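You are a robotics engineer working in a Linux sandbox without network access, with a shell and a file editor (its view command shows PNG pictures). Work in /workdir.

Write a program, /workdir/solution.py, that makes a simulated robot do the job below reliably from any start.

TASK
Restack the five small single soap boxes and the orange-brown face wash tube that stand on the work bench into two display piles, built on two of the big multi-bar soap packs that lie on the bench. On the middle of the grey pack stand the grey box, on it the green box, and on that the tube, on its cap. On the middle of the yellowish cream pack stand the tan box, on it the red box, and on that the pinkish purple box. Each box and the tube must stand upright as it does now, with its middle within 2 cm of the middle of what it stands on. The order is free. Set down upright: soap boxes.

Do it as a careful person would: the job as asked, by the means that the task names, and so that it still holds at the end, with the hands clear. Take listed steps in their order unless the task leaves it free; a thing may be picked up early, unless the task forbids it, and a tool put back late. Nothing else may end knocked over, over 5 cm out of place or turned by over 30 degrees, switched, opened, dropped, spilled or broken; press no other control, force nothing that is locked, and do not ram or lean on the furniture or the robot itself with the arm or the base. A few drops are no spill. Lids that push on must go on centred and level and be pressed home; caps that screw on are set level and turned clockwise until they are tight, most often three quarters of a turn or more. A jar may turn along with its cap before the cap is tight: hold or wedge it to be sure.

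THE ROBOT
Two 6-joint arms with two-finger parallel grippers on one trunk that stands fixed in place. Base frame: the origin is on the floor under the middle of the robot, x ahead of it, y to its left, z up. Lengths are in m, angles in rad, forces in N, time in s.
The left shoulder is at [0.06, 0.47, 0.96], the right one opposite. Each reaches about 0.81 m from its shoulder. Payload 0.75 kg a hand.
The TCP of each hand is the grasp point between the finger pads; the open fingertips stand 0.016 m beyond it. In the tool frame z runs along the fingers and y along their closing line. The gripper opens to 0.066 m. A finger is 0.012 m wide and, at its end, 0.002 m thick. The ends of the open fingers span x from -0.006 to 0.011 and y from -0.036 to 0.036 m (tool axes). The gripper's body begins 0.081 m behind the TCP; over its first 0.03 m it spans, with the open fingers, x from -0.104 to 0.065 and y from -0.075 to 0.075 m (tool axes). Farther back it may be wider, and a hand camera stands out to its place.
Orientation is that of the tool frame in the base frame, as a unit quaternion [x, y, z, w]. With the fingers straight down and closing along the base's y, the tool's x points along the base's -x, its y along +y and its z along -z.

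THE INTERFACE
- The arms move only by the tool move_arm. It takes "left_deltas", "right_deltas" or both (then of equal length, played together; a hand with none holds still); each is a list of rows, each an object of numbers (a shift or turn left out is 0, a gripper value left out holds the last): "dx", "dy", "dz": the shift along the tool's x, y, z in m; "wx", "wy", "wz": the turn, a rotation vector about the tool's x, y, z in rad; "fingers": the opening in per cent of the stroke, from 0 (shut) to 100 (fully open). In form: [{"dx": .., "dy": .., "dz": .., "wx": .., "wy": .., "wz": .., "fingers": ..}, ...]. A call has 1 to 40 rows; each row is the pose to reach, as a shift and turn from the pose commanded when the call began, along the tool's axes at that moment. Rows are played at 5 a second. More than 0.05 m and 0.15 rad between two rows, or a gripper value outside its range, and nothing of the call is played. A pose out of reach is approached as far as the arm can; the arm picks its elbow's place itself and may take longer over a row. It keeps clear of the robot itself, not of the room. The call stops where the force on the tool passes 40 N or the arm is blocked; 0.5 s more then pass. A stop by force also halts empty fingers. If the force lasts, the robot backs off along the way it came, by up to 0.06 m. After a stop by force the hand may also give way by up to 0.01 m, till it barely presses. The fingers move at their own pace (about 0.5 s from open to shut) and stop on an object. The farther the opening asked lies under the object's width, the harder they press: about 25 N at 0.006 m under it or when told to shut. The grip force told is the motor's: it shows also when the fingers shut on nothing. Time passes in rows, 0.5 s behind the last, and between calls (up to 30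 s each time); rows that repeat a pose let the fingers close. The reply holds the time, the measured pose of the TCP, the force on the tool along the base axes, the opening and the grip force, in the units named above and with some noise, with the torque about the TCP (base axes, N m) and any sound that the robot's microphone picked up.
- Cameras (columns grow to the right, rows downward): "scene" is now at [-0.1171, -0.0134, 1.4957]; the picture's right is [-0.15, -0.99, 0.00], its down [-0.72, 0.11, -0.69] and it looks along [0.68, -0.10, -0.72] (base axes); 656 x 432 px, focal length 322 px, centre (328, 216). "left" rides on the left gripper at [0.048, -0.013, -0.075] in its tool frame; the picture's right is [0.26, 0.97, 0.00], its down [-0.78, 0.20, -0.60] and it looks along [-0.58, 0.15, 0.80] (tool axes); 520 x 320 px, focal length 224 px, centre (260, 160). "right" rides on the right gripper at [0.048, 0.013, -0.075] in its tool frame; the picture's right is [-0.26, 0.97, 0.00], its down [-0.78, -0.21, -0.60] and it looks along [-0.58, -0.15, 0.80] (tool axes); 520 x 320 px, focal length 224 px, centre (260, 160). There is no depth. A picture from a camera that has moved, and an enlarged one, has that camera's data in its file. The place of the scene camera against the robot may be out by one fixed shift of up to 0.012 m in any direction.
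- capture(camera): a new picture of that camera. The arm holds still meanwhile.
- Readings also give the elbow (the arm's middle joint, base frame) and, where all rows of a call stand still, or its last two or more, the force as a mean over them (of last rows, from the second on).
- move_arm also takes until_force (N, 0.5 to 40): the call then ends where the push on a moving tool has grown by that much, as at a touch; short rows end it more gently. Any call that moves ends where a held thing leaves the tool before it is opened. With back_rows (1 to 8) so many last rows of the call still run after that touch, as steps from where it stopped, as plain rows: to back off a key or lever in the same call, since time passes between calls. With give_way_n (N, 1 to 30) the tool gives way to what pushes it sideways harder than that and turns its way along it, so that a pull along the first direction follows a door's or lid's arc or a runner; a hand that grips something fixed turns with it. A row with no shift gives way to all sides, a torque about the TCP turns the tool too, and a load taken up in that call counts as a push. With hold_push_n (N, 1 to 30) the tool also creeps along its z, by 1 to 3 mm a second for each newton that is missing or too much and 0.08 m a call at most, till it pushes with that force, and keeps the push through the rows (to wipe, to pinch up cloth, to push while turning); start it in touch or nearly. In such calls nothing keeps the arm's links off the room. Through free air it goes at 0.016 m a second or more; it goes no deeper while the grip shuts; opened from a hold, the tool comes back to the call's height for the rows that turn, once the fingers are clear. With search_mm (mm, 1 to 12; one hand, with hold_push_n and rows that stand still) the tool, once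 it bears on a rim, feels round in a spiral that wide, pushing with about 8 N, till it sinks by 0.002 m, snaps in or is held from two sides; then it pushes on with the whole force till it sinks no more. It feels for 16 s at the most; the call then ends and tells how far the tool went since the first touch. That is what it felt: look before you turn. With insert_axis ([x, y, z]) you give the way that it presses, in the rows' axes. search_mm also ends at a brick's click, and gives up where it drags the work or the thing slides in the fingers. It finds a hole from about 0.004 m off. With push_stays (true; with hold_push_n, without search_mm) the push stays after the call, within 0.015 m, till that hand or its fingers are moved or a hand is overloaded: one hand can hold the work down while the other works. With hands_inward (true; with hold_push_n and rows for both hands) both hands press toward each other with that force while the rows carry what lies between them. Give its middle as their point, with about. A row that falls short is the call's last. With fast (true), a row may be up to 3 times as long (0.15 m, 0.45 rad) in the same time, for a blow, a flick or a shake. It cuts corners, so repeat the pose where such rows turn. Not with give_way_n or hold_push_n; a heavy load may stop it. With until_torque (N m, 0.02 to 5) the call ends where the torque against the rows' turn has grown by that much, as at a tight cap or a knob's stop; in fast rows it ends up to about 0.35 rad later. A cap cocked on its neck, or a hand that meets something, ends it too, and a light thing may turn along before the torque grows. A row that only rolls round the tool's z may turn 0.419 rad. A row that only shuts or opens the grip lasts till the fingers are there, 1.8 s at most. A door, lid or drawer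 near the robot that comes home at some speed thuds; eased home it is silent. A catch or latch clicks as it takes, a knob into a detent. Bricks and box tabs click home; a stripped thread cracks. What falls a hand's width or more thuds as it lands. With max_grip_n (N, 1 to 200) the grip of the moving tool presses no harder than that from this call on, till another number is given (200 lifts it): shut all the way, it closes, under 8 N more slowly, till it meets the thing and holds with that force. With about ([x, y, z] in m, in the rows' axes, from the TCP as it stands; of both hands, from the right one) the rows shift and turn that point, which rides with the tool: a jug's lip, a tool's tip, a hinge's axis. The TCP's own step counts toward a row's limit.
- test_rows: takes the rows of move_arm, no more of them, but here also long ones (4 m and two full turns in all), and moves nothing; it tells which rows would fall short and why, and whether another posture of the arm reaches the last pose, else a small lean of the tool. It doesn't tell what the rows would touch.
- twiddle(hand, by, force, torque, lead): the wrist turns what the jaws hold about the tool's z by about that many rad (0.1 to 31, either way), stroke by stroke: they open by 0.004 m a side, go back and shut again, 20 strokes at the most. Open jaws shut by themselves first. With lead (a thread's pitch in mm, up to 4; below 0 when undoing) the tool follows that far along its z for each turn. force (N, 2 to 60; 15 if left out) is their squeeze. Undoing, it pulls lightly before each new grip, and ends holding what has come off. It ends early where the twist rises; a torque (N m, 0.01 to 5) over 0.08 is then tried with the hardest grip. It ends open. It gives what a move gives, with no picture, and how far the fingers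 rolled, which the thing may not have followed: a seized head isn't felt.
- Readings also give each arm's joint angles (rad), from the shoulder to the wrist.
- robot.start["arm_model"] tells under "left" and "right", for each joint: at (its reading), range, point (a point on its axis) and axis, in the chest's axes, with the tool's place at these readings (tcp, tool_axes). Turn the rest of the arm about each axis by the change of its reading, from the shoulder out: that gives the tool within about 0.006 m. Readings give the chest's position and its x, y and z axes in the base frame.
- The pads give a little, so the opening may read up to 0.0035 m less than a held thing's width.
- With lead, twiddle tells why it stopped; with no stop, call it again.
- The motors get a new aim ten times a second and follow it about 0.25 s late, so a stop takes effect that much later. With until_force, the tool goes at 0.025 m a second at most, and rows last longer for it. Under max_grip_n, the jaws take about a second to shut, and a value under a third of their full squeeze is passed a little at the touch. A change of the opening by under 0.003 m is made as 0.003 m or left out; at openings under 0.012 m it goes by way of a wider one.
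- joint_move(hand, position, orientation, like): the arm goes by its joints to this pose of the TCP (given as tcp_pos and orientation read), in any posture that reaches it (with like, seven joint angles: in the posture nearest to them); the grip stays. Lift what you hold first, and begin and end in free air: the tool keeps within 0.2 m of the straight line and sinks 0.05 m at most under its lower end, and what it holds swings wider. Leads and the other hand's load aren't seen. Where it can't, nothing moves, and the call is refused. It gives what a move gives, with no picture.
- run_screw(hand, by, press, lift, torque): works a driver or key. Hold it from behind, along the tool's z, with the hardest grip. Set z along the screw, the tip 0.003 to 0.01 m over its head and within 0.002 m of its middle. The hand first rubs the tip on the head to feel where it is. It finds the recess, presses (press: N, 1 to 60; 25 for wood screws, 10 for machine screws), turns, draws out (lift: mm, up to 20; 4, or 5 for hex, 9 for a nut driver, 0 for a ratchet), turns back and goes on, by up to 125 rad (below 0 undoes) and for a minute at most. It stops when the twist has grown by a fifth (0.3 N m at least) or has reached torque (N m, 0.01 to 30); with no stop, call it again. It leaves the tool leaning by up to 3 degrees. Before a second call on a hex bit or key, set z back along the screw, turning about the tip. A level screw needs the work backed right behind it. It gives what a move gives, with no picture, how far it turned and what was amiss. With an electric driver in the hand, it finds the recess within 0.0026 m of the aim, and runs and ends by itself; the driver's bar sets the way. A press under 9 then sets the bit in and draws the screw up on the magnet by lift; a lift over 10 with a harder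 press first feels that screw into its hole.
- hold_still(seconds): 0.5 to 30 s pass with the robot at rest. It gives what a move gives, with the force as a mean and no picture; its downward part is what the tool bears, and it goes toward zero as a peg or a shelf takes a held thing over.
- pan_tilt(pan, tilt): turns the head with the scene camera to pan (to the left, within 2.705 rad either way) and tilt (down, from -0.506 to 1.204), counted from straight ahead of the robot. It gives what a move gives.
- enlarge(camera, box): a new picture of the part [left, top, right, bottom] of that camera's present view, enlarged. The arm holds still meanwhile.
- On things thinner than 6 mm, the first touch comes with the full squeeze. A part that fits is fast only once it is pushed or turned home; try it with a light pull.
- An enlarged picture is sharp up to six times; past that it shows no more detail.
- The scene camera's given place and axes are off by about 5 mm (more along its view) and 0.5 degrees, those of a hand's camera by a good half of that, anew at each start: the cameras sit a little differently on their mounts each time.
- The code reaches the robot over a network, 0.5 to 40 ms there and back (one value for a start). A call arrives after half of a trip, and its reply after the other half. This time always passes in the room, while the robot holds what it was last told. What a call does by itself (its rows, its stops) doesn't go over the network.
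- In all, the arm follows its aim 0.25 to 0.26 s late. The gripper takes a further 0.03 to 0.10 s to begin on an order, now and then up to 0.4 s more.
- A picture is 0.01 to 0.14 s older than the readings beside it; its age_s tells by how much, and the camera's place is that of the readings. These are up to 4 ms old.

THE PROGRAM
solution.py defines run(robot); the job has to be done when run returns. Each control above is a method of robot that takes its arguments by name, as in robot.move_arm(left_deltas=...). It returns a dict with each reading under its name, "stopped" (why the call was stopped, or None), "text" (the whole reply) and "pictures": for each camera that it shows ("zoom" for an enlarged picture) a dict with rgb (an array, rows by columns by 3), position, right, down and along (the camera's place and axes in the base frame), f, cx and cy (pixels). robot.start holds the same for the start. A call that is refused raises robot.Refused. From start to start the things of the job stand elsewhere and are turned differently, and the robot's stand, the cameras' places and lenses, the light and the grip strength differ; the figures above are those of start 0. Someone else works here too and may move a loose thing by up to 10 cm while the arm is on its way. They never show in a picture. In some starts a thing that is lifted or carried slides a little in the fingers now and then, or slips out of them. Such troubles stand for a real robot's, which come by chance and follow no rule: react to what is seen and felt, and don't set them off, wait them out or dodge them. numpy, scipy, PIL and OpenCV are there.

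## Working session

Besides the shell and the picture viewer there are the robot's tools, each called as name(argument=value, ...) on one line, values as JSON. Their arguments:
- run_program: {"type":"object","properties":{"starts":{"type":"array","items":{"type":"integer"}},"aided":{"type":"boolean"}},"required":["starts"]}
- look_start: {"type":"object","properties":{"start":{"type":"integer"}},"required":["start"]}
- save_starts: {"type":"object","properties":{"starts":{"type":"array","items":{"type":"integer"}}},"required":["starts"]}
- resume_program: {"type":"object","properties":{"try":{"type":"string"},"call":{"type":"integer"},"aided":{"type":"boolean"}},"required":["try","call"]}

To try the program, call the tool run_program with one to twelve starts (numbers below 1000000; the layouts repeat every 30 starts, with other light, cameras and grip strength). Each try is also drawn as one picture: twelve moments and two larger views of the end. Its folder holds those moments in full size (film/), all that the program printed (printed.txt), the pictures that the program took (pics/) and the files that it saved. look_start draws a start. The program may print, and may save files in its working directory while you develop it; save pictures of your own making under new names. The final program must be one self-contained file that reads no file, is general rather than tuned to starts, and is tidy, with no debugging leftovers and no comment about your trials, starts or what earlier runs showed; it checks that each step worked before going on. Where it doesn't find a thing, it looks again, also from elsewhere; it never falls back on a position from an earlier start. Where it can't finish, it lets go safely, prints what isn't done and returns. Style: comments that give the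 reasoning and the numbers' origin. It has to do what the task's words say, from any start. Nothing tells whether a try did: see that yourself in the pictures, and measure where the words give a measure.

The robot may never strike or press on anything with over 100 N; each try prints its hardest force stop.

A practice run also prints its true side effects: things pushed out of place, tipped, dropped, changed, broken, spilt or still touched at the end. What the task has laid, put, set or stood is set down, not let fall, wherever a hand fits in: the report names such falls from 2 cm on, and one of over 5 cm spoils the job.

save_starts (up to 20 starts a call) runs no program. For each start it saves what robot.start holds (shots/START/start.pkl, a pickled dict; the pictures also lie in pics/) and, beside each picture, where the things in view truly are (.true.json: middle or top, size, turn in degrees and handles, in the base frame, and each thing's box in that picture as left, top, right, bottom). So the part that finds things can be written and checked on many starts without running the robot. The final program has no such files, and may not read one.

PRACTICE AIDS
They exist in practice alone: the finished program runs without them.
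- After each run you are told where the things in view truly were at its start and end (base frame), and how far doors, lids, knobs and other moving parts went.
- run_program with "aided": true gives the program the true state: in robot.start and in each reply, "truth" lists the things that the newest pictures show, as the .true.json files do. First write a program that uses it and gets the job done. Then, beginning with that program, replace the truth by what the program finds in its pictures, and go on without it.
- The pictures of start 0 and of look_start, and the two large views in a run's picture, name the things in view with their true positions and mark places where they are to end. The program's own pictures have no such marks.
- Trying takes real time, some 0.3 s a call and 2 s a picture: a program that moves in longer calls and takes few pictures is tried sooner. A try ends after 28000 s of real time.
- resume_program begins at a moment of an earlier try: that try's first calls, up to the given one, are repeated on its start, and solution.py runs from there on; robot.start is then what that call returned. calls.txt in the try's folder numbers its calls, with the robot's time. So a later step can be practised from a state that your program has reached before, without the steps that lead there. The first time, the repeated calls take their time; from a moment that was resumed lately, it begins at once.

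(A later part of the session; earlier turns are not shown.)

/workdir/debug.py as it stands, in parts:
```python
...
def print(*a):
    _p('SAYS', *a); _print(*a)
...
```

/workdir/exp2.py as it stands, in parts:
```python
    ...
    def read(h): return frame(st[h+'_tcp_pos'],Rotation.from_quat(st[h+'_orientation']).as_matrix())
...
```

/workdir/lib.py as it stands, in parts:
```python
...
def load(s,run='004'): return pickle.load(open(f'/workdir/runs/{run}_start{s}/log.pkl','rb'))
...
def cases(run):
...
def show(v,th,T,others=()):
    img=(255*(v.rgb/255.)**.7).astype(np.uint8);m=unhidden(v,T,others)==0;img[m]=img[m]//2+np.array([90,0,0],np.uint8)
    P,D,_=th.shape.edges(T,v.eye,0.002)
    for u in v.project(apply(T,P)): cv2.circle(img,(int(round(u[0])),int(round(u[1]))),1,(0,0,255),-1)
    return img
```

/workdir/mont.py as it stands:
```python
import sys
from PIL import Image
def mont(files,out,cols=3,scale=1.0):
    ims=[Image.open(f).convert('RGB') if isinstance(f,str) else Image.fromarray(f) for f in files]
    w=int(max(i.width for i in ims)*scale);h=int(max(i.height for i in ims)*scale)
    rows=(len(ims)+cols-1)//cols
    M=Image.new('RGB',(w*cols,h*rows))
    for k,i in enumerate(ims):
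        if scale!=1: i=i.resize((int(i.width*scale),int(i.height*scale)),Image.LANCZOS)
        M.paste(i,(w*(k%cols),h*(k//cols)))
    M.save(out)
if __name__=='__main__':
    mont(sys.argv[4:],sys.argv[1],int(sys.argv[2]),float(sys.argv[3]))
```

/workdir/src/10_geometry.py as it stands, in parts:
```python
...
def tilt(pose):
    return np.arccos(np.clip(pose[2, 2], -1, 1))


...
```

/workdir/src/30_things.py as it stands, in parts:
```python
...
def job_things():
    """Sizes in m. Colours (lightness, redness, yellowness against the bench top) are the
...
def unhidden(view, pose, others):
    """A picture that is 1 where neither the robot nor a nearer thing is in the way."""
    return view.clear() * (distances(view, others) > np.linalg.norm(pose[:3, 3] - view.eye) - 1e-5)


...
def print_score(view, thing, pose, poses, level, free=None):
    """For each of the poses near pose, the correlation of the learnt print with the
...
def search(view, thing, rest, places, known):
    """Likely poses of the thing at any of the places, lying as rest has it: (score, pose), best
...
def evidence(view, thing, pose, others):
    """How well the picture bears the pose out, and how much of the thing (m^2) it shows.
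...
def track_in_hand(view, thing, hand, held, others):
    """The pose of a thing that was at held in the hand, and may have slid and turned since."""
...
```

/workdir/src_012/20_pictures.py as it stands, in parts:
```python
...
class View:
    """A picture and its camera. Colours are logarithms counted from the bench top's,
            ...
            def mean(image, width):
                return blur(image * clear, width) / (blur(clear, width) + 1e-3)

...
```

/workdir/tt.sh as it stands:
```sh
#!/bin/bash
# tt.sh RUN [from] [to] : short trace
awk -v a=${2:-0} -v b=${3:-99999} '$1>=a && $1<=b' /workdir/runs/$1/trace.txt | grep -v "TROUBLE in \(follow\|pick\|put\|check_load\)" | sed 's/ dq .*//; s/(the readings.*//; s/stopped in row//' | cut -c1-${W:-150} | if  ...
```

```bash
cd /workdir; W=170 ./tt.sh 014_start36; ls runs/014_start36
```

```text
 21  22.2   still green box b0.59 a4 err [-1.2  0.1 -0.3] tilt 0/0.0
 49  64.3   still tube b0.91 a3 err [-1.8  1.2 -0. ] tilt 0/0.0
 50  64.3 PICK left tube lean 68 head 47 [0. 0. 5.] 0.066
 52  67.7   still tube b0.82 a4 err [-1.8  1.2 -0. ] tilt 0/0.0
 72  96.5 DROPPED tube
 76 104.8 !! truth: tube moved [0.423, 0.357, 0.99] -> [0.372, 0.398, 0.866] yaw 119.0->64.0 tilt 95
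 90 104.8   find tube 0.91 err [-4.1 -1.1  1.3] tilt 95/95.4 [0.372, 0.398, 0.866] 95
 94 118.5 PICK left grey box lean 15 head 90 [0. 0. 0.] 0.055
116 152.5 DROPPED grey box
120 160.5 !! truth: grey box moved [0.455, 0.517, 0.938] -> [0.452, 0.527, 0.882] yaw -120.0->-116.0 tilt 0
135 160.5   find grey box 1.03 err [-2.6  0.6 -0.3] tilt 0/0.0 [0.452, 0.527, 0.882] 0
139 171.6 PICK left tan box lean 38 head -90 [18.  0.  0.] 0.066
160 195.0 DROPPED tan box
164 203.2 !! truth: tan box moved [0.363, 0.034, 0.943] -> [0.415, 0.014, 0.868] yaw 89.0->113.0 tilt 90
189 203.2   find tan box 0.98 err [0.1 0.2 0.2] tilt 90/90.0 [0.415, 0.014, 0.868] 90
200 203.2 plan grey box -> grey box 1.7 48
204 218.3 PICK left grey box lean 52 head -116 [0. 0. 0.] 0.066
222 236.6 PUT [548.2 153.5 940.5]
249 255.5 plan tan box -> tan box 21.1 168
249 255.5 plan green box -> green box 0.9 48
254 271.4 PICK left green box lean 53 head -90 [0. 0. 0.] 0.066
273 288.5 PUT [ 551.3  153.7 1004.5]
303 308.8 plan tan box -> tan box 17.9 168
303 308.8 SAYS Trouble: the left hand has no place to look from.
314 308.8 plan tan box -> tan box 20.9 168
314 308.8 SAYS Trouble: the left hand has no place to look from.
325 308.8 plan tan box -> tan box 23.9 168
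325 308.8 SAYS Trouble: the left hand has no place to look from.
336 308.8 plan tan box -> tan box 24.5 168
336 308.8 SAYS Trouble: the left hand has no place to look from.
347 308.8 plan tan box -> tan box 25.8 168
351 365.1 PICK left tan box lean 60 head -67 [ 0. -8.  0.] 0.066
355 369.1   MISS tan box [0.0 0.0 0.0|0.0 0.0 0.0] tan x0.45/24
368 382.1 SAYS Trouble: the left hand is held back.
382 390.1 plan tan box -> tan box 26.9 168
382 390.1 SAYS Trouble: the left hand has no place to look from.
393 390.1 plan tan box -> tan box 27.4 168
393 390.1 SAYS Trouble: the left hand has no place to look from.
393 390.1 SAYS Not done: the tube is not seen to stand on the green box.
393 390.1 SAYS Not done: the tan box is not seen to stand on the cream pack.
393 390.1 SAYS Not done: the red box is not seen to stand on the tan box.
393 390.1 SAYS Not done: the purple box is not seen to stand on the red box.
393 390.1 real 549 s, cpu 140 s, pictures 271, mem 768
calls.txt
cases.pkl
film
film.png
log.pkl
pics
printed.txt
solution.py
trace.txt
```

```bash
cd /workdir; W=170 ./tt.sh 014_start35; cat mv.py lib.py ed.py
```

```text
 51  62.3 PICK left tube lean 68 head 75 [0. 0. 5.] 0.066
 73  95.1 DROPPED tube
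 77 103.3 !! truth: tube moved [0.421, 0.37, 0.989] -> [0.459, 0.392, 0.935] yaw 121.0->115.0 tilt 0
 89 103.3   find tube 1.30 err [ 4.7  0.3 -0. ] tilt 0/0.0 [0.459, 0.392, 0.935] 0
 94 112.1 PICK left grey box lean 15 head -90 [0. 0. 0.] 0.066
116 134.8 DROPPED grey box
120 143.5 !! truth: grey box moved [0.482, 0.246, 0.939] -> [0.482, 0.247, 0.882] yaw 31.0->31.0 tilt 0
132 143.5   find grey box 1.09 err [ 3.6 -0.3 -0.3] tilt 0/0.0 [0.482, 0.247, 0.882] 0
135 152.5 PICK right tan box lean 15 head 90 [0. 0. 0.] 0.066
153 177.5 DROPPED tan box
157 185.7 !! truth: tan box moved [0.367, -0.313, 0.936] -> [0.352, -0.29, 0.895] yaw 120.0->120.0 tilt 90
176 185.7   find tan box 1.09 err [-2.6  0.6 -0.3] tilt 90/90.0 [0.352, -0.29, 0.895] 90
187 185.7 plan grey box -> grey box 6.7 168
187 185.7 plan tan box -> tan box 4.8 48
192 200.8 PICK left grey box lean 15 head 30 [0. 0. 0.] 0.066
211 224.1 PUT [460.  520.  881.7]
236 239.9 plan grey box -> grey box 2.4 48
240 245.7 PICK left grey box lean 52 head -60 [ 0.  0. 12.] 0.066
258 265.9 PUT [502.5 -47.5 940.5]
264 271.9 SAYS Trouble: the left arm fell short (it does not follow).
270 271.9   still tube b0.64 a1 err [ 4.6  0.3 -0. ] tilt 0/0.0
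279 274.9 PUT [502.6 -47.5 940.5]
308 295.3 plan tan box -> tan box 4.8 48
311 302.4 PICK right tan box lean 15 head 120 [0. 0. 0.] 0.066
329 323.9 PUT [ 504.5 -177.8  937.5]
360 346.6 plan green box -> green box 3.3 48
363 352.8 PICK left green box lean 60 head -90 [ 0.  0. 12.] 0.066
385 373.7 PUT [ 504.5  -49.2 1004.5]
390 379.1 SAYS Trouble: the left arm fell short (it does not follow).
395 379.1   still tube b1.01 a4 err [ 4.7  0.3 -0. ] tilt 0/0.0
403 383.0 SAYS Trouble: the left arm fell short (it does not follow).
420 385.9 PUT [ 504.6  -49.2 1004.5]
448 404.3 plan red box -> red box 0.7 48
451 411.1 PICK right red box lean 30 head 89 [0. 0. 0.] 0.066
471 427.3 PUT [ 505.9 -177.1 1001.5]
501 446.5 plan purple box -> purple box 4.6 48
504 453.1 PICK right purple box lean 45 head -90 [ 0.  0. 12.] 0.055
525 472.6 PUT [ 509.2 -176.5 1065.5]
553 489.7 plan tube -> tube 2.1 48
556 495.3 PICK left tube lean 75 head -65 [  0.   0. -15.] 0.066
578 514.2 PUT [ 508.7  -50.3 1121.5]
605 533.0 SAYS Both piles stand.
605 533.0 real 677 s, cpu 87 s, pictures 390, mem 590
# mv.py RUN side from to : the moves with joints and forces
from lib import *
import sys
np.set_printoptions(suppress=True,precision=2,linewidth=220)
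def moves(run,side):
    L,st=pickle.load(open(f'runs/{run}/log.pkl','rb'));K=Links(st['arm_model'][side],np.array(st['chest position']));aim=None;out=[]
    for n,(k,kw,d) in enumerate(L,1):
        if k in('move_arm','joint_move') and (side+'_deltas' in kw or kw.get('hand')==side):
            P=frame(d[side+'_tcp_pos'],Rotation.from_quat(d[side+'_orientation']).as_matrix());q=np.delete(d[side+'_joint angles'],2)*[-1,1,1,-1,1,-1]
            if k=='joint_move': aim=frame(kw['position'],Rotation.from_quat(kw['orientation']).as_matrix())
            else:
                r=kw[side+'_deltas'][-1];aim=aim@frame([r['dx'],r['dy'],r['dz']],turn([r['wx'],r['wy'],r['wz']]))
            if d['stopped']: aim=P
            out.append((n,len(kw.get(side+'_deltas',[])),d,P,q,K.solve(P)[0],K.solve(aim)[0]))
    return out
if __name__=='__main__':
  run,side,a,b=sys.argv[1],sys.argv[2],int(sys.argv[3]),int(sys.argv[4]);last=None
  I=lambda v:' '.join('%4d'%x for x in np.round(v))
  for n,rows,d,P,q,qq,qa in moves(run,side):
    if a<=n<=b: print(n,'%2d'%rows,I(P[:3,3]*1e3),'| q',q.round(1),'' if np.abs(qq-q).max()<.06 else 'IK %s'%qq,'| dq',I((qq-last)*1e3),'| lead',I((qa-qq)*1e3),'| F',I(d[side+'_ft_force']),'w%.0f'%(1e3*d[side+'_grip_width']),(d['stopped'] or '')[:20])
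    last=qq
import glob,pickle
for _f in sorted(glob.glob('/workdir/src/[0-9]*.py')): exec(compile(open(_f).read(),_f,'exec'))
from mont import mont
def load(s,run='004'): return pickle.load(open(f'/workdir/runs/{run}_start{s}/log.pkl','rb'))
def tframe(t): return frame(t['centre'],turn([0,0,np.radians(t['yaw'])]))
def draw(view,shape,T,img,col=(0,255,0)):
    P,D,_=shape.edges(T,view.eye,0.002)
    for u,v in view.project(apply(T,P)):
        if 0<=u<img.shape[1]-1 and 0<=v<img.shape[0]-1: img[int(round(v)),int(round(u))]=col
    return img
TRUE={'grey pack':'dusty rose soap pack','cream pack':'dusty lemon soap pack','grey box':'menthol soap box','green box':'aloe soap box','tube':'clay face wash tube','tan box':'shea soap box','red box':'tulsi soap box','purple box':'honey soap box'}
def mosaic(pics):
    x0=[int(round(pics[0]['cx']-p['cx'])) for p in pics]
    rgb=np.zeros((pics[0]['rgb'].shape[0],x0[-1]+656,3),np.uint8)
    for p,x in zip(pics,x0): rgb[:,x:x+656]=p['rgb']
    return dict(pics[0],rgb=rgb)
def logof(run):
    L,st=pickle.load(open(f'/workdir/runs/{run}/log.pkl','rb'))
    for k,kw,d in L:
        for c,p in (d.get('pictures') or {}).items(): p['rgb']=cv2.imdecode(p['rgb'],1)
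    return L,st
def pics(run,ns,out='pics/a.png',cols=3,scale=.7,gamma=.8):
    L,_=logof(run);mont([(255*(list(L[n-1][2]['pictures'].values())[0]['rgb']/255.)**gamma).astype(np.uint8) for n in ns],out,cols,scale)
def cases(run):
    L,_=logof(run);out=[]
    for name,n,pose,white,balls,tn,pr,sh,a in pickle.load(open(f'/workdir/runs/{run}/cases.pkl','rb')):
        TH=job_things();th=TH[tn];th.print=pr.astype(np.float32);th.sharpness=sh.astype(float)
        d=L[n-1][2];p=list(d['pictures'].values())[0];v=View(p,white=white,balls=balls);v.pose=pose;v.rgb=p['rgb']
        a=[[(TH[o],w) for o,w in x] if isinstance(x,list) else x for x in a]
        t=[t for t in d.get('truth',[]) if t['name']==TRUE[tn]]
        out.append((name,n,v,th,a,t[0] if t else None))
    return out
def show(v,th,T,others=()):
    img=(255*(v.rgb/255.)**.7).astype(np.uint8);m=unhidden(v,T,others)==0;img[m]=img[m]//2+np.array([90,0,0],np.uint8)
    P,D,_=th.shape.edges(T,v.eye,0.002)
    for u in v.project(apply(T,P)): cv2.circle(img,(int(round(u[0])),int(round(u[1]))),1,(0,0,255),-1)
    return img
def sub(p,a,b):
    p='/workdir/'+p
    s=open(p).read(); assert s.count(a)==1,(p,a,s.count(a)); open(p,'w').write(s.replace(a,b))
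def cut(p,a,b,new):
    p='/workdir/'+p
    s=open(p).read(); i=s.index(a); j=s.index(b,i) if b else len(s); open(p,'w').write(s[:i]+new+s[j:])
```

```bash
cd /workdir; export OMP_NUM_THREADS=1 OPENBLAS_NUM_THREADS=1; python mv.py 014_start35 left 252 290; echo; python mv.py 014_start35 left 380 430; W=170 ./tt.sh 014_start35 255 290
```

```text
253 31  428   33 1008 | q [-0.8  0.3  1.6 -0.8  0.5  0.8]  | dq -1320   25 -333  266 -738 -1205 | lead    0   -7  -20   13    9  -16 | F  -12   10   -4 w36 
255 10  501  -32 1005 | q [-0.7  0.6  1.1 -0.6  0.7  0.6]  | dq    2  342 -554  226  166 -253 | lead   -2   -5  -22    3    2   -6 | F  -17   16   -6 w36 
260  7  507  -32  972 | q [-0.7  0.7  1.1 -0.7  0.6  0.7]  | dq    6   38   52  -86  -84  105 | lead    1  -12    4   -4  -13    1 | F    3   -2    5 w36 
261  2  506  -32  968 | q [-0.7  0.7  1.1 -0.7  0.6  0.7]  | dq   -2    1   11   -7   -6    2 | lead   -4  -56    4   -2  -11    3 | F   18  -16   -3 w36 
262  2  503  -33  968 | q [-0.7  0.7  1.1 -0.7  0.6  0.7]  | dq   -5   -3    2    9    3   -1 | lead   -1  -61    2   -4    0    6 | F   17  -14   -6 w36 
263  2  505  -33  974 | q [-0.7  0.7  1.1 -0.7  0.6  0.7]  | dq    3   -4   -9   -2    3    4 | lead    3  -61   -8  -11   -3    6 | F    0   -3   -9 w36 
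264  0  505  -33  975 | q [-0.7  0.7  1.1 -0.7  0.6  0.7]  | dq    0    0   -3    5    3   -2 | lead    1  -41   -3  -10   -8    6 | F    6   -5   -2 w36 
276  7  504  -32 1010 | q [-0.7  0.6  1.1 -0.6  0.7  0.6]  | dq    0  -29  -68   77   79 -102 | lead    1  -56  -15   -2    1    1 | F    0   -1  -10 w36 
281  8  504  -31  974 | q [-0.7  0.6  1.2 -0.7  0.6  0.7]  | dq    0   19   93 -102  -95  125 | lead    1   -6  -12    8   -2  -13 | F    2   -3    5 w36 
282  2  506  -31  971 | q [-0.7  0.7  1.1 -0.7  0.6  0.7]  | dq    0   11  -15   27    4  -31 | lead    1   -6  -24   -3   10   -3 | F  -18   15   -3 w36 
285  3  506  -34  962 | q [-0.7  0.7  1.1 -0.7  0.6  0.7]  | dq   -1   18    5  -43  -16   43 | lead    1  -14    6  -15   -8   13 | F   -1    1    4 w36 
286  2  505  -32  959 | q [-0.7  0.7  1.2 -0.7  0.5  0.7]  | dq    1   -4   16  -11   -8   11 | lead    0  -63    8  -12   -9   14 | F   20  -16   -6 w36 
290  3  506  -34  955 | q [-0.7  0.7  1.2 -0.7  0.5  0.8]  | dq   -1    7    2  -20  -12   24 | lead    1  -19   18  -18  -14   22 | F    4   -2    5 w36 

380  9  505  -36 1072 | q [-0.7  0.6  1.  -0.7  0.7  0.6]  | dq   -4  346 -557  239  158 -278 | lead    1   -4  -27    5    6   -6 | F  -19   16   -6 w36 
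387  7  510  -34 1041 | q [-0.7  0.6  1.1 -0.8  0.6  0.8]  | dq    7   10  102 -132 -103  163 | lead    2   -8   -5   -8   -5    3 | F    1   -2    5 w36 
388  2  508  -34 1036 | q [-0.7  0.6  1.1 -0.8  0.6  0.8]  | dq    1    0    9   -7    7   -2 | lead    2  -50   -7   -8    3    6 | F   17  -15   -3 w36 
389  2  508  -36 1042 | q [-0.7  0.6  1.1 -0.8  0.6  0.8]  | dq   -4   -1   -9   -1   -8    5 | lead   -1  -53  -20   -8   -3    1 | F    3   -3   -8 w36 
390  0  508  -37 1044 | q [-0.7  0.6  1.1 -0.8  0.6  0.8]  | dq    0    0   -6    1    4   -1 | lead   -1  -30  -11   -4   -6    0 | F   -6    5   -4 w36 
402  7  509  -36 1075 | q [-0.7  0.6  1.  -0.7  0.6  0.6]  | dq    2   -5 -102  116   90 -131 | lead    4  -57  -15   -2    6   -7 | F   -1   -2  -10 w36 
403  0  509  -36 1076 | q [-0.7  0.6  1.  -0.7  0.6  0.6]  | dq    0    1   -5    3    3   -4 | lead    0  -30  -12   -7   -5    3 | F   -1    1   -2 w36 
415  6  507  -36 1071 | q [-0.7  0.6  1.  -0.7  0.6  0.7]  | dq    0   -1   16  -16   -4   14 | lead   -1  -57   -5    1   -5   -9 | F   22  -18    1 w36 
422  7  508  -33 1040 | q [-0.7  0.6  1.1 -0.8  0.6  0.8]  | dq    4   -4  114 -120  -91  133 | lead    0  -13   -9   -7   -9    3 | F    6   -5    3 w36 
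425  4  509  -33 1034 | q [-0.7  0.6  1.1 -0.8  0.5  0.8]  | dq    0    7   10  -25  -16   39 | lead    1   -4   -8   -5   -9    0 | F    0    1    4 w36 
426  2  510  -34 1028 | q [-0.7  0.6  1.1 -0.8  0.5  0.8]  | dq    0    9    1    4   -1   -3 | lead    1   -4   -8    2   -8   -9 | F    1    0    4 w36 
256 265.9   load [-0.1 -0.2 -0.4|-0.0 -0.1 0.0] b0.96 a13 w36.4 err [ 3.5 -0.8  2.4] tilt 0/0.7
258 265.9 PUT [502.5 -47.5 940.5]
259 265.9   watch [-2.6 -0.8 -0.9|-0.1 0.2 -0.1] b0.93 a40 err [ 1.  -0.5  1.5] tilt 0/0.7 [499.3 -46.7 993.5]
264 271.9 SAYS Trouble: the left arm fell short (it does not follow).
265 271.9   load [-0.1 -0.0 -0.2|0.0 -0.2 -0.0] b0.93 a12 w36.4 err [ 1.  -1.6  1.1] tilt 1/0.5
270 271.9   still tube b0.64 a1 err [ 4.6  0.3 -0. ] tilt 0/0.0
277 274.9   load [-0.1 -0.0 -0.0|-0.0 0.3 -0.0] b0.94 a11 w36.4 err [ 0.6 -1.   1.9] tilt 1/0.1
279 274.9 PUT [502.6 -47.5 940.5]
280 274.9   watch [-0.5 -0.2 -0.1|-0.0 0.0 0.0] b0.97 a40 err [ 0.2 -1.2  0.8] tilt 1/0.1 [502.5 -47.4 998.8]
283 278.6   load [0.0 0.2 0.5|0.0 0.1 0.0] b0.91 a12 w36.4 err [ 0.8 -1.7  1.4] tilt 1/0.3
284 278.6   watch [-0.0 0.2 -0.5|0.0 0.0 0.0] b0.95 a38 err [ 0.8 -1.5  0.9] tilt 1/0.3 [504.1 -46.6 958.9]
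287 280.9   load [0.1 -0.2 -0.2|-0.0 0.2 -0.0] b0.86 a12 w36.4 err [ 1.  -1.5  0.9] tilt 0/0.4
289 280.9   watch [0.1 0.1 -0.1|-0.0 -0.0 0.0] b1.00 a37 err [ 1.1 -1.4  0.9] tilt 0/0.4 [502.4 -47.5 945.9]
```

```bash
cd /workdir; export OMP_NUM_THREADS=1 OPENBLAS_NUM_THREADS=1; python mv.py 014_start36 left 345 375; W=170 ./tt.sh 014_start36 345 375
```

```text
348 22  388   81  963 | q [-0.8  0.3  1.5 -0.2  1.   0.4]  | dq -820  846 -185 -133 -949  395 | lead   -1   -3  -15   -8   -4    8 | F  -11   12    0 w66 
352 13  408   84  913 | q [-0.7  0.3  2.1 -2.2  0.4  2.4]  | dq   92  -18  566 -1984 -558 1997 | lead    3   -2    3  -11   11   12 | F    1   -2    6 w66 
357  4  418   59  898 | q [-0.7  0.4  2.  -2.3  0.4  2.5]  | dq  -29   94  -89  -55   -5   39 | lead   -2   -3  -15   -7    0    5 | F   -9    9    3 w66 
359  2  418   57  905 | q [-0.7  0.4  2.  -2.2  0.4  2.5]  | dq   -2   -9   -2   -3    8    1 | lead    0  -37  -16    8    6  -12 | F    1    0   -8 w66 
360  9  425   65  907 | q [-0.6  0.5  1.9 -1.7  0.7  2. ]  | dq  139   68 -118  539  276 -430 | lead    3   -6  -13   -2    5    3 | F  -12    6    4 w66 
361  2  425   65  907 | q [-0.6  0.5  1.9 -1.7  0.7  2.1]  | dq    1   -1    6  -19    2   30 | lead    2  -44    1   -3    3   -1 | F   11   -9   -7 w66 
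362  2  427   65  911 | q [-0.6  0.5  1.9 -1.7  0.7  2.1]  | dq    1   -6   -6   12   -6  -17 | lead    1  -42  -12    0    1   -3 | F   -1    2   -8 w66 
363  2  426   66  909 | q [-0.6  0.5  1.9 -1.7  0.7  2.1]  | dq    0    1    5   -3    3    1 | lead    2   -5    1   -3    8    2 | F    2   -3    4 w66 
364  4  435   48  906 | q [-0.6  0.5  1.8 -1.8  0.7  2.1]  | dq  -22   53  -69  -26  -10   -3 | lead   -2    4  -13   14   -5   -5 | F   -9    8    8 w66 
365  2  435   47  906 | q [-0.6  0.5  1.8 -1.7  0.7  2. ]  | dq    0    3  -11   24    0  -18 | lead   -3   10   -2   10  -11   11 | F   -9    7   10 w66 
366  2  436   46  906 | q [-0.6  0.5  1.8 -1.7  0.7  2. ]  | dq   -2    0    1   -8   -6    1 | lead   -1   17   11    9  -11   30 | F    1    0   14 w66 
367  2  436   46  906 | q [-0.6  0.5  1.8 -1.8  0.7  2.1]  | dq    0    2    4  -18    2   11 | lead   -1   22   17   28  -13   33 | F    6   -4   17 w66 
368  2  436   47  906 | q [-0.6  0.5  1.8 -1.8  0.7  2.1]  | dq    0   -2    2    1   -3   -1 | lead   -2   28   21   31  -10   34 | F   11   -8   20 w66 
369  6  430   51  928 | q [-0.6  0.4  1.8 -1.6  0.7  1.9]  | dq   -2  -68  -14  190  -17 -185 | lead    0  -42  -15    2    3   -6 | F    0    1   -8 w66 
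370 25  252  466 1157 | q [ 0.  -0.5  1.7 -0.   1.9  0.1]  | dq  650 -927  -76 1518 1268 -1800 | lead    2  -14  -10    1    1   -1 | F   -1   -1   -9 w66 
371  0  254  470 1153 | q [ 0.  -0.5  1.7 -0.   1.9  0.1]  | dq    2    9    8   21   -2   24 | lead   -2    1    4    4   -4    1 | F    0    0    6 w66 
347 308.8 plan tan box -> tan box 25.8 168
351 365.1   sight tan box [0.6 0.2 0.4|0.1 -0.1 -0.1] tan x0.82/81 red x0.00/0 creak0.74/159 greyk0.73/92
351 365.1 PICK left tan box lean 60 head -67 [ 0. -8.  0.] 0.066
355 369.1   MISS tan box [0.0 0.0 0.0|0.0 0.0 0.0] tan x0.45/24
358 371.1   sight tan box [0.1 1.4 -3.6|0.4 0.2 0.2] tan x0.71/23
368 382.1 SAYS Trouble: the left hand is held back.
```

View /workdir/runs/014_start36/film.png

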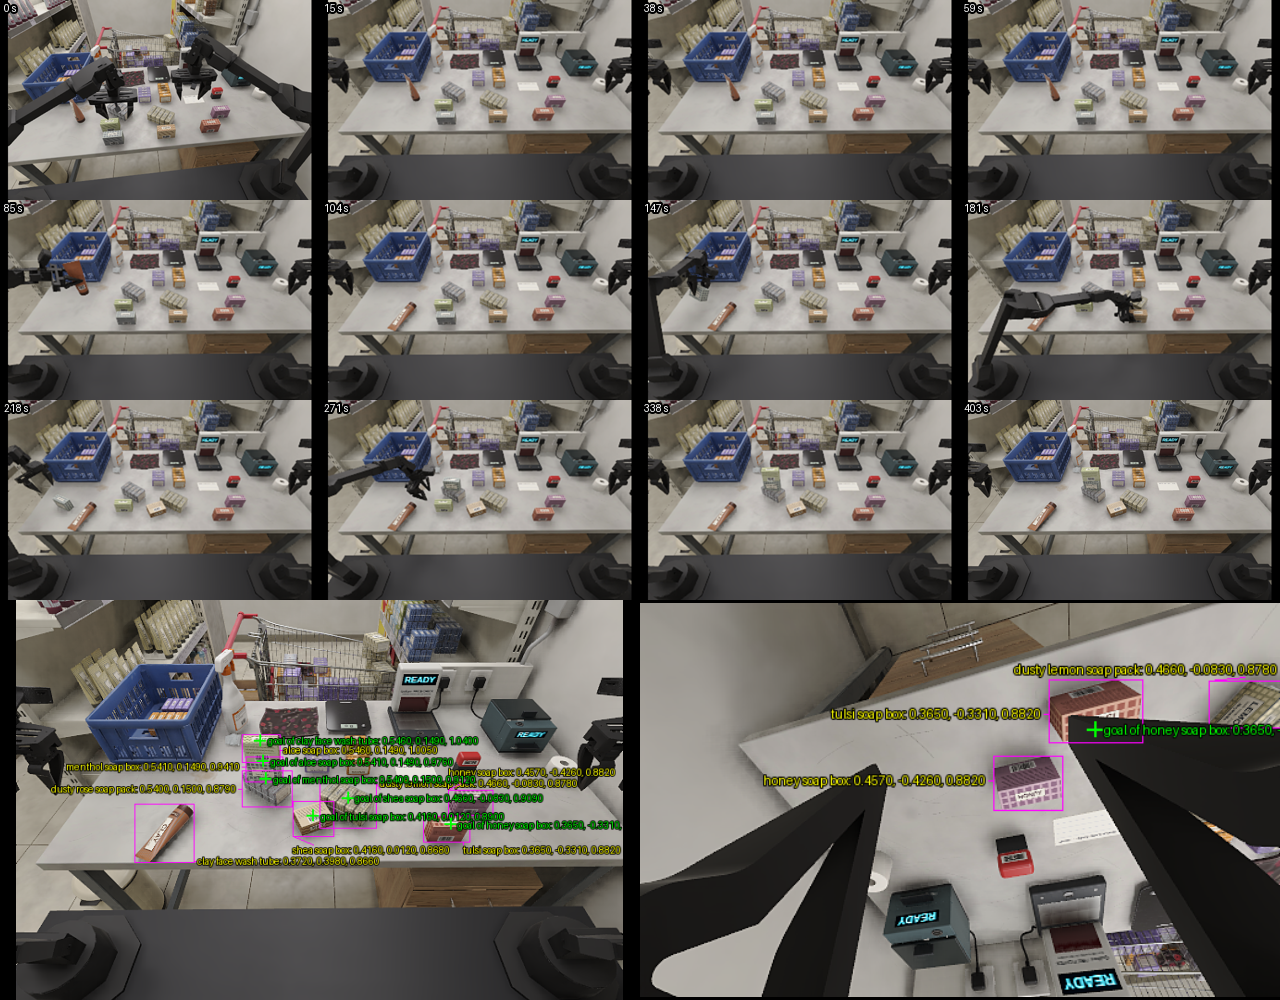

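```bash
cd /workdir; W=170 ./tt.sh 014_start31; echo; W=170 ./tt.sh 014_start39
```

```text
 52  64.6 PICK left tube lean 68 head 10 [ 0.  0. 25.] 0.06
 73  93.9 DROPPED tube
 77 103.1 !! truth: tube moved [0.47, 0.478, 0.994] -> [0.511, 0.498, 0.935] yaw 121.0->136.0 tilt 0
 89 103.1   find tube 1.43 err [-0.3  0.4 -0. ] tilt 0/0.0 [0.511, 0.498, 0.935] 0
 92 112.8 PICK left grey box lean 15 head -90 [0. 0. 0.] 0.066
110 137.4 DROPPED grey box
114 146.9 !! truth: grey box moved [0.404, 0.275, 0.937] -> [0.402, 0.297, 0.882] yaw 0.0->9.0 tilt 0
126 146.9   find grey box 1.06 err [ 0.1  0.2 -0.3] tilt 0/0.0 [0.402, 0.297, 0.882] 0
130 156.3 PICK right tan box lean 15 head 90 [0. 0. 0.] 0.066
152 189.5 DROPPED tan box
156 197.2 !! truth: tan box moved [0.403, -0.484, 0.936] -> [0.395, -0.462, 0.895] yaw 120.0->-61.0 tilt 90
171 197.2   find tan box 1.08 err [ 1.3  0.3 -0.3] tilt 90/90.0 [0.395, -0.462, 0.895] 90
182 197.2 plan grey box -> grey box 1.8 48
186 206.8 PICK left grey box lean 15 head 9 [0. 0. 0.] 0.066
203 224.6 PUT [469.9  98.1 940.5]
231 244.2 plan tan box -> tan box 5.7 48
231 244.2 plan green box -> green box 1.8 48
235 251.8 PICK right tan box lean 15 head 120 [-18.   0.   0.] 0.066
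253 272.8 PUT [ 494.3 -130.9  937.5]
279 291.8 plan green box -> green box 1.8 48
282 299.1 PICK left green box lean 23 head 90 [0. 0. 0.] 0.066
300 319.6 PUT [ 471.3   97.  1004.5]
327 336.8 plan red box -> red box 4.8 48
333 343.5 PICK right red box lean 23 head 90 [ 0.  0. 12.] 0.066
353 361.9 PUT [ 495.8 -130.9 1001.5]
380 378.6 plan purple box -> purple box 0.8 48
383 385.5 PICK right purple box lean 38 head 90 [0. 0. 0.] 0.066
401 404.3 PUT [ 495.4 -130.5 1065.5]
434 427.6 plan tube -> tube 1.1 48
437 433.8 PICK left tube lean 75 head -45 [  0.   0. -15.] 0.066
455 453.2 PUT [ 473.    96.1 1121.5]
480 470.7 SAYS Both piles stand.
480 470.7 real 567 s, cpu 71 s, pictures 306, mem 592

 50  63.1 PICK left tube lean 60 head 82 [  0.   0. -12.] 0.066
 52  67.0   still tube b0.99 a3 err [-0.6  0.1 -0. ] tilt 0/0.0
 71  95.6 DROPPED tube
 76 107.3 !! truth: tube moved [0.455, 0.442, 0.989] -> [0.496, 0.521, 0.866] yaw 30.0->-144.0 tilt 95
 89 107.3   find tube 1.04 err [-6.  -2.5  1.3] tilt 95/95.4 [0.496, 0.521, 0.866] 95
 94 116.9 PICK left grey box lean 23 head -90 [ 0.  0. 12.] 0.066
116 146.6 DROPPED grey box
120 155.3 !! truth: grey box moved [0.426, 0.362, 0.933] -> [0.429, 0.365, 0.882] yaw 30.0->24.0 tilt 0
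140 155.3   find grey box 1.00 err [ 0.2  0.5 -0.3] tilt 0/0.0 [0.429, 0.365, 0.882] 0
144 169.2 PICK right tan box lean 15 head 90 [0. 0. 0.] 0.066
165 199.7 DROPPED tan box
169 207.4 !! truth: tan box moved [0.395, -0.476, 0.939] -> [0.382, -0.455, 0.895] yaw 120.0->129.0 tilt 90
198 207.4   find tan box 1.03 err [ 0.6  0.4 -0.3] tilt 90/90.0 [0.382, -0.455, 0.895] 90
209 207.4 plan grey box -> grey box 1.4 48
212 224.8 PICK left grey box lean 15 head -156 [0. 0. 0.] 0.066
229 242.3 PUT [448.1 150.7 940.5]
255 260.0 plan tan box -> tan box 5.2 48
255 260.0 plan green box -> green box 1.3 48
259 268.3 PICK right tan box lean 15 head 121 [0. 0. 0.] 0.066
277 292.7 PUT [ 506.2 -139.7  937.5]
306 313.7 plan green box -> green box 1.3 48
311 320.6 PICK left green box lean 53 head -90 [0. 0. 0.] 0.066
330 339.3 PUT [ 448.7  151.2 1004.5]
358 359.0 plan red box -> red box 1.5 48
361 366.7 PICK right red box lean 23 head -90 [0. 0. 0.] 0.066
378 385.0 PUT [ 508.8 -140.2 1001.5]
405 401.4 plan purple box -> purple box 3.4 48
408 408.4 PICK right purple box lean 30 head -90 [0. 0. 0.] 0.066
426 427.4 PUT [ 509.9 -141.1 1065.5]
459 448.9 plan tube -> tube 8.7 48
462 456.2 PICK left tube lean 13 head 128 [  0.  -6. -12.] 0.066
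482 484.9 SAYS Trouble: the tube keeps sliding.
501 496.4 SAYS Trouble: the tube keeps sliding.
523 508.7 PUT [ 449.5  150.7 1121.5]
552 530.3 SAYS Both piles stand.
552 530.3 real 661 s, cpu 85 s, pictures 359, mem 896
```

```bash
cd /workdir; W=170 ./tt.sh 014_start39 459 553
```

```text
459 448.9 plan tube -> tube 8.7 48
462 456.2   sight tube [-0.1 -0.2 0.4|0.0 -0.0 0.0] tubee0.99/55
462 456.2 PICK left tube lean 13 head 128 [  0.  -6. -12.] 0.066
465 459.2   sight tube [-0.5 -0.3 0.3|-0.0 0.0 0.0] tubee1.03/46
467 461.0   sight tube [-0.5 -0.3 0.3|-0.0 0.0 0.0] tubee1.02/48
469 462.8   sight tube [-0.5 -0.1 0.1|-0.0 0.0 0.0] tubee1.00/48
471 464.1   load [-0.2 1.0 2.6|0.1 0.6 -0.0] b0.78 a33 w50.3 err [-3.3 -0.4 -2.4] tilt 94/96.0
473 466.1   load [-0.1 0.0 0.5|0.0 -0.3 0.0] b0.87 a74 w50.3 err [-3.3 -0.7 -2. ] tilt 94/95.2
476 476.4   load [-1.7 -0.0 -1.0|-0.1 3.0 0.0] b0.68 a81 w50.3 err [ 0.9 -3.5  1.7] tilt 9/13.2
478 479.6   load [-11.7 0.0 -15.8|0.0 -12.0 0.0] b0.65 a73 w50.3 err [-5.5 13.2 16.7] tilt 4/11.5
480 482.4   load [25.8 0.0 10.9|0.0 8.4 0.0] b0.63 a82 w50.3 err [-2.4  2.8 -7.5] tilt 8/8.4
482 484.9   load [-12.0 -0.0 2.3|-0.0 1.3 -0.0] b0.67 a89 w50.3 err [-0.6 -2.4  3.7] tilt 2/1.1
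482 484.9 SAYS Trouble: the tube keeps sliding.
483 484.9   load [-13.1 0.0 -15.3|-0.0 -9.2 0.1] b0.70 a76 w50.3 err [-4.9 12.7 19.7] tilt 2/8.1
495 489.2   load [27.2 -0.0 11.3|-0.0 7.6 -0.0] b0.66 a81 w50.3 err [-1.9  3.  -7.6] tilt 7/7.3
497 491.7   load [-12.0 -0.0 2.0|0.0 1.2 -0.0] b0.69 a88 w50.3 err [-1.4 -2.   3.3] tilt 2/1.0
499 494.0   load [-17.5 0.0 -14.3|-0.0 -8.1 -0.0] b0.69 a77 w50.3 err [-5.2 11.7 23. ] tilt 2/7.7
501 496.4   load [33.3 0.0 9.3|0.0 8.0 0.1] b0.67 a80 w50.3 err [ -2.3   3.6 -10.4] tilt 7/7.8
501 496.4 SAYS Trouble: the tube keeps sliding.
502 496.4   load [-0.0 -0.0 -0.1|-0.0 0.3 0.0] b0.68 a81 w50.3 err [ -2.3   3.6 -10.4] tilt 7/8.1
514 501.0   load [-13.7 -0.0 2.1|-0.0 -0.7 -0.0] b0.65 a91 w50.3 err [-1.5 -1.1  3.1] tilt 3/0.9
516 503.6   load [-14.6 -0.0 -13.0|-0.0 -8.5 -0.0] b0.68 a78 w50.3 err [-4.8 10.3 19.8] tilt 2/8.4
518 506.1   load [30.1 0.0 10.0|0.0 7.8 0.0] b0.69 a83 w50.3 err [ -2.1   3.1 -10.5] tilt 7/7.4
520 508.7   load [0.7 -0.0 -2.0|-0.1 -3.6 -0.0] b0.65 a77 w50.3 err [ -2.2   3.7 -10.6] tilt 2/3.6
523 508.7 PUT [ 449.5  150.7 1121.5]
523 508.7   watch [0.0 0.0 0.0|0.0 0.0 -0.0] b0.86 a81 err [ -2.2   3.7 -10.6] tilt 2/3.6 [ 448.4  152.2 1176.4]
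525 511.7   load [12.7 -0.0 1.8|0.0 -0.4 -0.0] b0.73 a80 w50.3 err [ -2.1   5.3 -23.3] tilt 4/0.3
525 511.7   watch [0.0 -0.0 0.0|0.0 0.0 0.0] b0.73 a80 err [ -2.1   5.3 -23.3] tilt 4/0.3 [ 449.4  151.8 1126.7]
527 513.2   load [-1.1 -0.0 0.3|-0.0 -0.3 -0.0] b0.72 a86 w50.3 err [ -1.8   4.3 -22.5] tilt 5/0.3
530 513.2   watch [0.0 -0.0 0.0|0.0 0.0 -0.0] b0.87 a81 err [ -2.8   4.3 -23.5] tilt 4/0.3 [ 449.7  149.8 1127.5]
537 521.7   letgo [-0.4 0.2 -16.4|-0.0 0.0 0.2]
552 530.3 SAYS Both piles stand.
552 530.3 real 661 s, cpu 85 s, pictures 359, mem 896
552 530.3 END {'grey pack': ([0.444, 0.153, 0.879], 0), 'cream pack': ([0.502, -0.137, 0.878], 0), 'grey box': ([0.444, 0.153, 0.941], 0), 'tan box': ([0.504, -0.138, 0.9
```

```bash
cd /workdir; export OMP_NUM_THREADS=1 OPENBLAS_NUM_THREADS=1; cat > t28.py <<'E'
from lib import *
import sys
C=[c for c in cases('014_start39') if c[0]=='track_in_hand' and c[3].is_tube]
ims=[]
for name,n,v,th,a,t in C:
    if n in (476,478,482,483,525,527):
        T=track_in_hand(v,th,*a); print(n,evidence(v,th,T,a[2]),t and t['centre'],T[:3,3]*1e3)
        ims.append(show(v,th,T,a[2]))
mont(ims,'pics/a.png',3,.7)
E
python t28.py
```

```text
476 (np.float32(0.6879272), np.float64(0.00828168815612793)) [0.518, 0.22, 1.181] [ 519.35720594  219.18160993 1184.02566676]
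478 (np.float32(0.65136033), np.float64(0.00760838520050049)) [0.447, 0.156, 1.17] [ 446.1005596   166.50265618 1185.75115486]
482 (np.float32(0.67766595), np.float64(0.008876954040527345)) [0.445, 0.152, 1.187] [ 448.91065671  147.10914435 1190.74377685]
483 (np.float32(0.7092132), np.float64(0.007571693801879883)) [0.445, 0.152, 1.187] [ 444.63190213  162.03018878 1206.64904305]
525 (np.float32(0.7441997), np.float64(0.008650483436584474)) [0.447, 0.149, 1.15] [ 449.40532682  151.84638061 1126.70840768]
527 (np.float32(0.7245198), np.float64(0.009096677665710451)) [0.447, 0.148, 1.15] [ 449.73561392  149.39553812 1127.98050871]
```

View /workdir/pics/a.png

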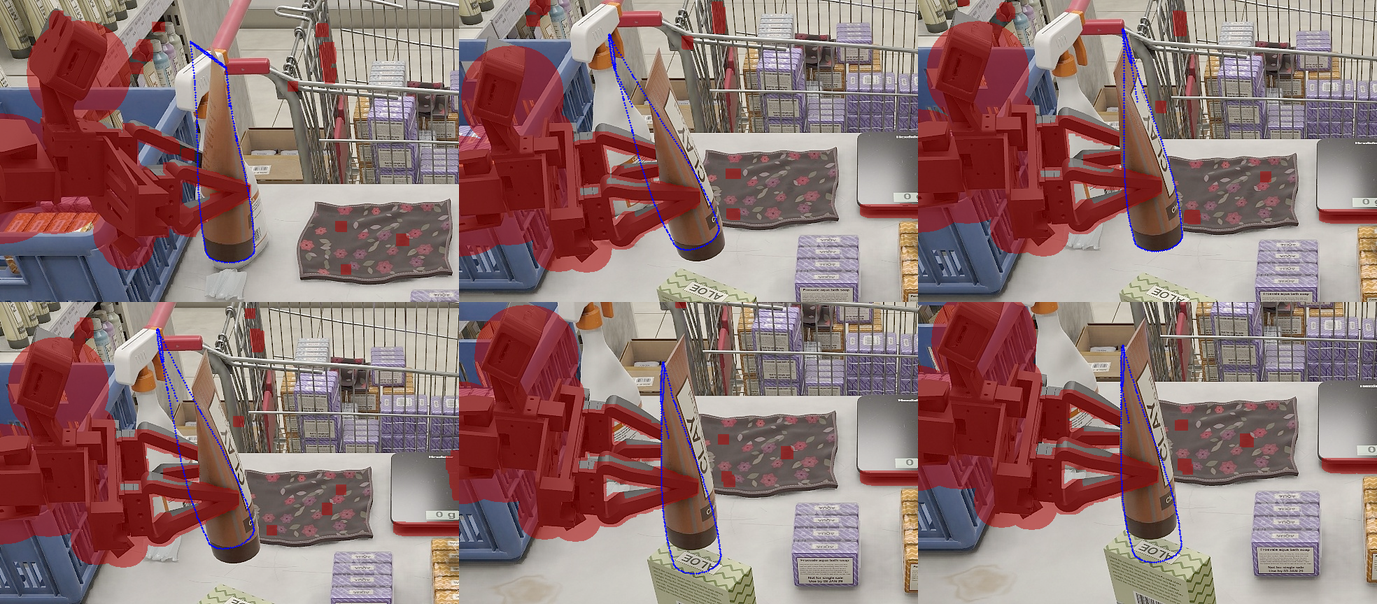

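```bash
cd /workdir; export OMP_NUM_THREADS=1 OPENBLAS_NUM_THREADS=1; cat > t29.py <<'E'
# collect all tube in-hand cases with truth
from lib import *
import sys,re,os
out=[]
for run in sorted(os.listdir('runs')):
    if run[:3]<'010' or not os.path.exists(f'runs/{run}/cases.pkl'): continue
    tr=open(f'runs/{run}/trace.txt').read()
    m=re.search(r'survey .*\} \[(.*)\]',tr)
    if not m: continue
    off=np.array(m.group(1).split(),float)/1e3
    try: C=[c for c in cases(run) if c[0]=='track_in_hand' and c[3].is_tube]
    except Exception as e: print(run,e);continue
    k=0
    for name,n,v,th,a,t in C:
        if t is None or np.linalg.norm(v.eye-a[0][:3,3])<0.2 or len(a)!=3: continue
        out.append(dict(run=run,n=n,rgb=v.rgb,pose=v.pose,white=v.white,balls=v.balls,focal=v.focal,centre=v.centre,pr=th.print,sh=th.sharpness,hand=a[0],held=a[1],others=[(o.name,w) for o,w in a[2]],true=np.array(t['centre'])+off,tilt=t['tilt'],yaw=t['yaw']));k+=1
    print(run,k,th.print.shape if C else '')
pickle.dump(out,open('tubes.pkl','wb'));print(len(out))
E
python t29.py
```

```text
010_start4 0 
010_start5 6 (8996, 2)
010_start6 6 (8996, 2)
010_start7 6 (8996, 2)
010_start8 6 (8996, 2)
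010_start9 0 
011_start10 6 (8996, 2)
011_start11 6 (8996, 2)
011_start14 6 (8996, 2)
011_start17 21 (8996, 2)
011_start2 0 
011_start3 6 (8996, 2)
012_start10 6 (8996, 2)
012_start11 6 (8996, 2)
012_start17 79 (8996, 2)
012_start2 5 (8996, 2)
012_start22 6 (8996, 2)
012_start3 6 (8996, 2)
013_start31 32 (8996, 2)
013_start35 4 (8996, 2)
013_start36 4 (8996, 2)
013_start39 12 (8996, 2)
014_start31 10 (8996, 2)
014_start35 10 (8996, 2)
014_start36 4 (8996, 2)
014_start39 22 (8996, 2)
275
```

```bash
cd /workdir; export OMP_NUM_THREADS=1 OPENBLAS_NUM_THREADS=1; cat > t30.py <<'E'
from lib import *
import sys,time
np.set_printoptions(suppress=True,precision=1,linewidth=200)
D=pickle.load(open('tubes.pkl','rb'))
def mk(d):
    TH=job_things();th=TH['tube'];th.print,th.sharpness=d['pr'],d['sh']
    v=View(dict(rgb=d['rgb'],right=d['pose'][:3,0],down=d['pose'][:3,1],along=d['pose'][:3,2],position=d['pose'][:3,3],f=d['focal'],cx=d['centre'][0]+.5,cy=d['centre'][1]+.5),white=d['white'],balls=d['balls']);v.rgb=d['rgb']
    return v,th,[(TH[o],w) for o,w in d['others']]
if __name__=='__main__':
  part=int(sys.argv[1]);res={}
  sel=[i for i,d in enumerate(D) if not(d['run']=='012_start17' and i%4) and not (d['run']=='013_start31' and i%2)]
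  for i in sel[part::2]:
    d=D[i];v,th,o=mk(d);t0=time.time()
    T=track_in_hand(v,th,d['hand'],d['held'],o);b,a=evidence(v,th,T,o);m,pa=print_score(v,th,T,T[None],1,unhidden(v,T,o));m0=print_score(v,th,T,T[None],0,unhidden(v,T,o))[0]
    e=(T[:3,3]-d['true'])*1e3
    res[i]=(e,np.degrees(tilt(T))-d['tilt'],b,m[0],m0[0],pa[0],time.time()-t0,abs(d['held'][1,0])>.7)
  pickle.dump(res,open(f'res{part}.pkl','wb'))
E
cat > t30b.py <<'E'
import pickle,numpy as np,sys
np.set_printoptions(suppress=True,precision=1,linewidth=200)
D=pickle.load(open('tubes.pkl','rb'));R={}
for p in (0,1): R.update(pickle.load(open(f'res{p}.pkl','rb')))
E=np.array([R[i][0] for i in sorted(R)]);n=np.linalg.norm(E,axis=1)
print(len(R),'median',np.median(n),'>6',(n>6).sum(),'>10',(n>10).sum(),'tilt>4',sum(abs(R[i][1])>4 for i in R),'time',np.mean([R[i][6] for i in R]))
good=n<5
for k,name in((2,'belief'),(3,'print1'),(4,'print0')):
    V=np.array([R[i][k] for i in sorted(R)]);print(name,'good',np.percentile(V[good],[2,10,50,90]).round(2).tolist(),'bad',np.percentile(V[n>10],[10,50,90,100]).round(2).tolist() if (n>10).any() else '')
for i in sorted(R):
    e,dt,b,m,m0,pa,t,x=R[i]
    if np.linalg.norm(e)>float(sys.argv[1]) or abs(dt)>4: print(i,D[i]['run'],D[i]['n'],e,'dt %.1f (%d) b%.2f m%.2f m0 %.2f a%.0f'%(dt,D[i]['tilt'],b,m,m0,pa*1e4),'X'*int(x))
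E
python t30.py 0 & python t30.py 1; wait; python t30b.py 6
```

```text
199 median 1.9160252621471385 >6 28 >10 24 tilt>4 15 time 0.23734353055906057
belief good [0.5, 0.74, 1.0, 1.08] bad [0.55, 0.7, 0.75, 0.91]
print1 good [0.25, 0.34, 0.72, 0.87] bad [-0.05, 0.09, 0.22, 0.28]
print0 good [0.32, 0.47, 0.72, 0.9] bad [-0.02, 0.13, 0.37, 0.43]
1 010_start5 321 [ 3.5 -1.4 17.8] dt 1.1 (1) b0.91 m0.28 m0 0.43 a78 
75 012_start11 330 [-3.7 -1.8  3.4] dt 5.2 (0) b0.47 m0.68 m0 0.75 a12 
184 013_start31 567 [  3.4  -5.5 -10.2] dt -4.1 (10) b0.67 m0.13 m0 0.17 a61 X
186 013_start31 579 [ 0.3  0.4 17. ] dt 1.5 (0) b0.75 m0.00 m0 -0.09 a58 X
190 013_start31 603 [ 0.3  2.1 18.3] dt 0.2 (2) b0.74 m0.02 m0 0.01 a58 X
194 013_start31 633 [-0.3 -0.4  5.1] dt -4.1 (79) b0.67 m0.15 m0 0.17 a72 X
202 013_start31 690 [2.1 0.5 8.2] dt -0.4 (1) b0.72 m0.02 m0 0.19 a52 X
204 013_start31 702 [ 2.  -0.9 13. ] dt 1.4 (1) b0.73 m0.03 m0 0.10 a51 X
206 013_start31 716 [-1.4 -0.1 16.8] dt 0.2 (1) b0.78 m0.08 m0 0.27 a50 X
210 013_start35 61 [ 9.3 21.  16.4] dt 13.7 (1) b0.53 m0.03 m0 0.41 a5 
213 013_start36 57 [ 5.   9.1 -0.6] dt 27.1 (0) b0.66 m0.17 m0 0.40 a5 
214 013_start36 59 [ 6.3 10.1 21. ] dt 22.6 (1) b0.48 m-0.05 m0 0.31 a11 
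218 013_start39 60 [ 0.7  6.3 -1.2] dt 5.2 (0) b0.49 m0.89 m0 0.93 a11 X
227 013_start39 549 [ -1.6   2.2 -11.1] dt 0.6 (1) b0.74 m0.26 m0 0.20 a55 X
228 013_start39 551 [ -2.4   2.5 -11.6] dt -1.3 (2) b0.73 m0.24 m0 0.22 a54 X
240 014_start35 63 [ 9.5 18.9 15. ] dt 18.9 (0) b0.58 m-0.27 m0 0.23 a4 
249 014_start36 60 [2.4 4.6 3.6] dt 26.5 (0) b0.64 m0.10 m0 0.37 a4 
250 014_start36 62 [ 6.   8.2 29.4] dt 22.1 (0) b0.55 m-0.23 m0 0.03 a12 
260 014_start39 478 [-5.4 12.9 15.2] dt 7.8 (4) b0.65 m-0.03 m0 -0.07 a46 X
261 014_start39 480 [-2.4  2.7 -7.5] dt 0.7 (8) b0.65 m0.07 m0 0.14 a54 X
263 014_start39 483 [-4.9 12.5 19.6] dt 6.3 (2) b0.71 m0.04 m0 0.08 a46 X
264 014_start39 495 [ -1.9   3.1 -18.8] dt 0.5 (7) b0.74 m0.12 m0 0.11 a55 X
266 014_start39 499 [-5.2 11.9 21.9] dt 5.6 (2) b0.69 m0.04 m0 0.01 a45 X
267 014_start39 501 [ -2.2   3.6 -10.3] dt 1.3 (7) b0.68 m0.12 m0 0.14 a55 X
268 014_start39 502 [ -2.2   3.6 -10.2] dt 1.3 (7) b0.69 m0.14 m0 0.14 a55 X
270 014_start39 516 [-4.7 10.3 19.1] dt 6.6 (2) b0.69 m-0.05 m0 -0.01 a48 X
271 014_start39 518 [ -2.    2.9 -10.4] dt -0.1 (7) b0.70 m0.11 m0 0.10 a57 X
272 014_start39 520 [ -2.1   3.6 -10.7] dt 1.6 (2) b0.65 m0.13 m0 -0.02 a60 X
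273 014_start39 525 [ -2.1   5.3 -23.3] dt -3.7 (4) b0.75 m0.10 m0 0.17 a58 X
274 014_start39 527 [ -1.8   3.8 -22.2] dt -4.7 (5) b0.73 m0.11 m0 0.12 a59 X
```

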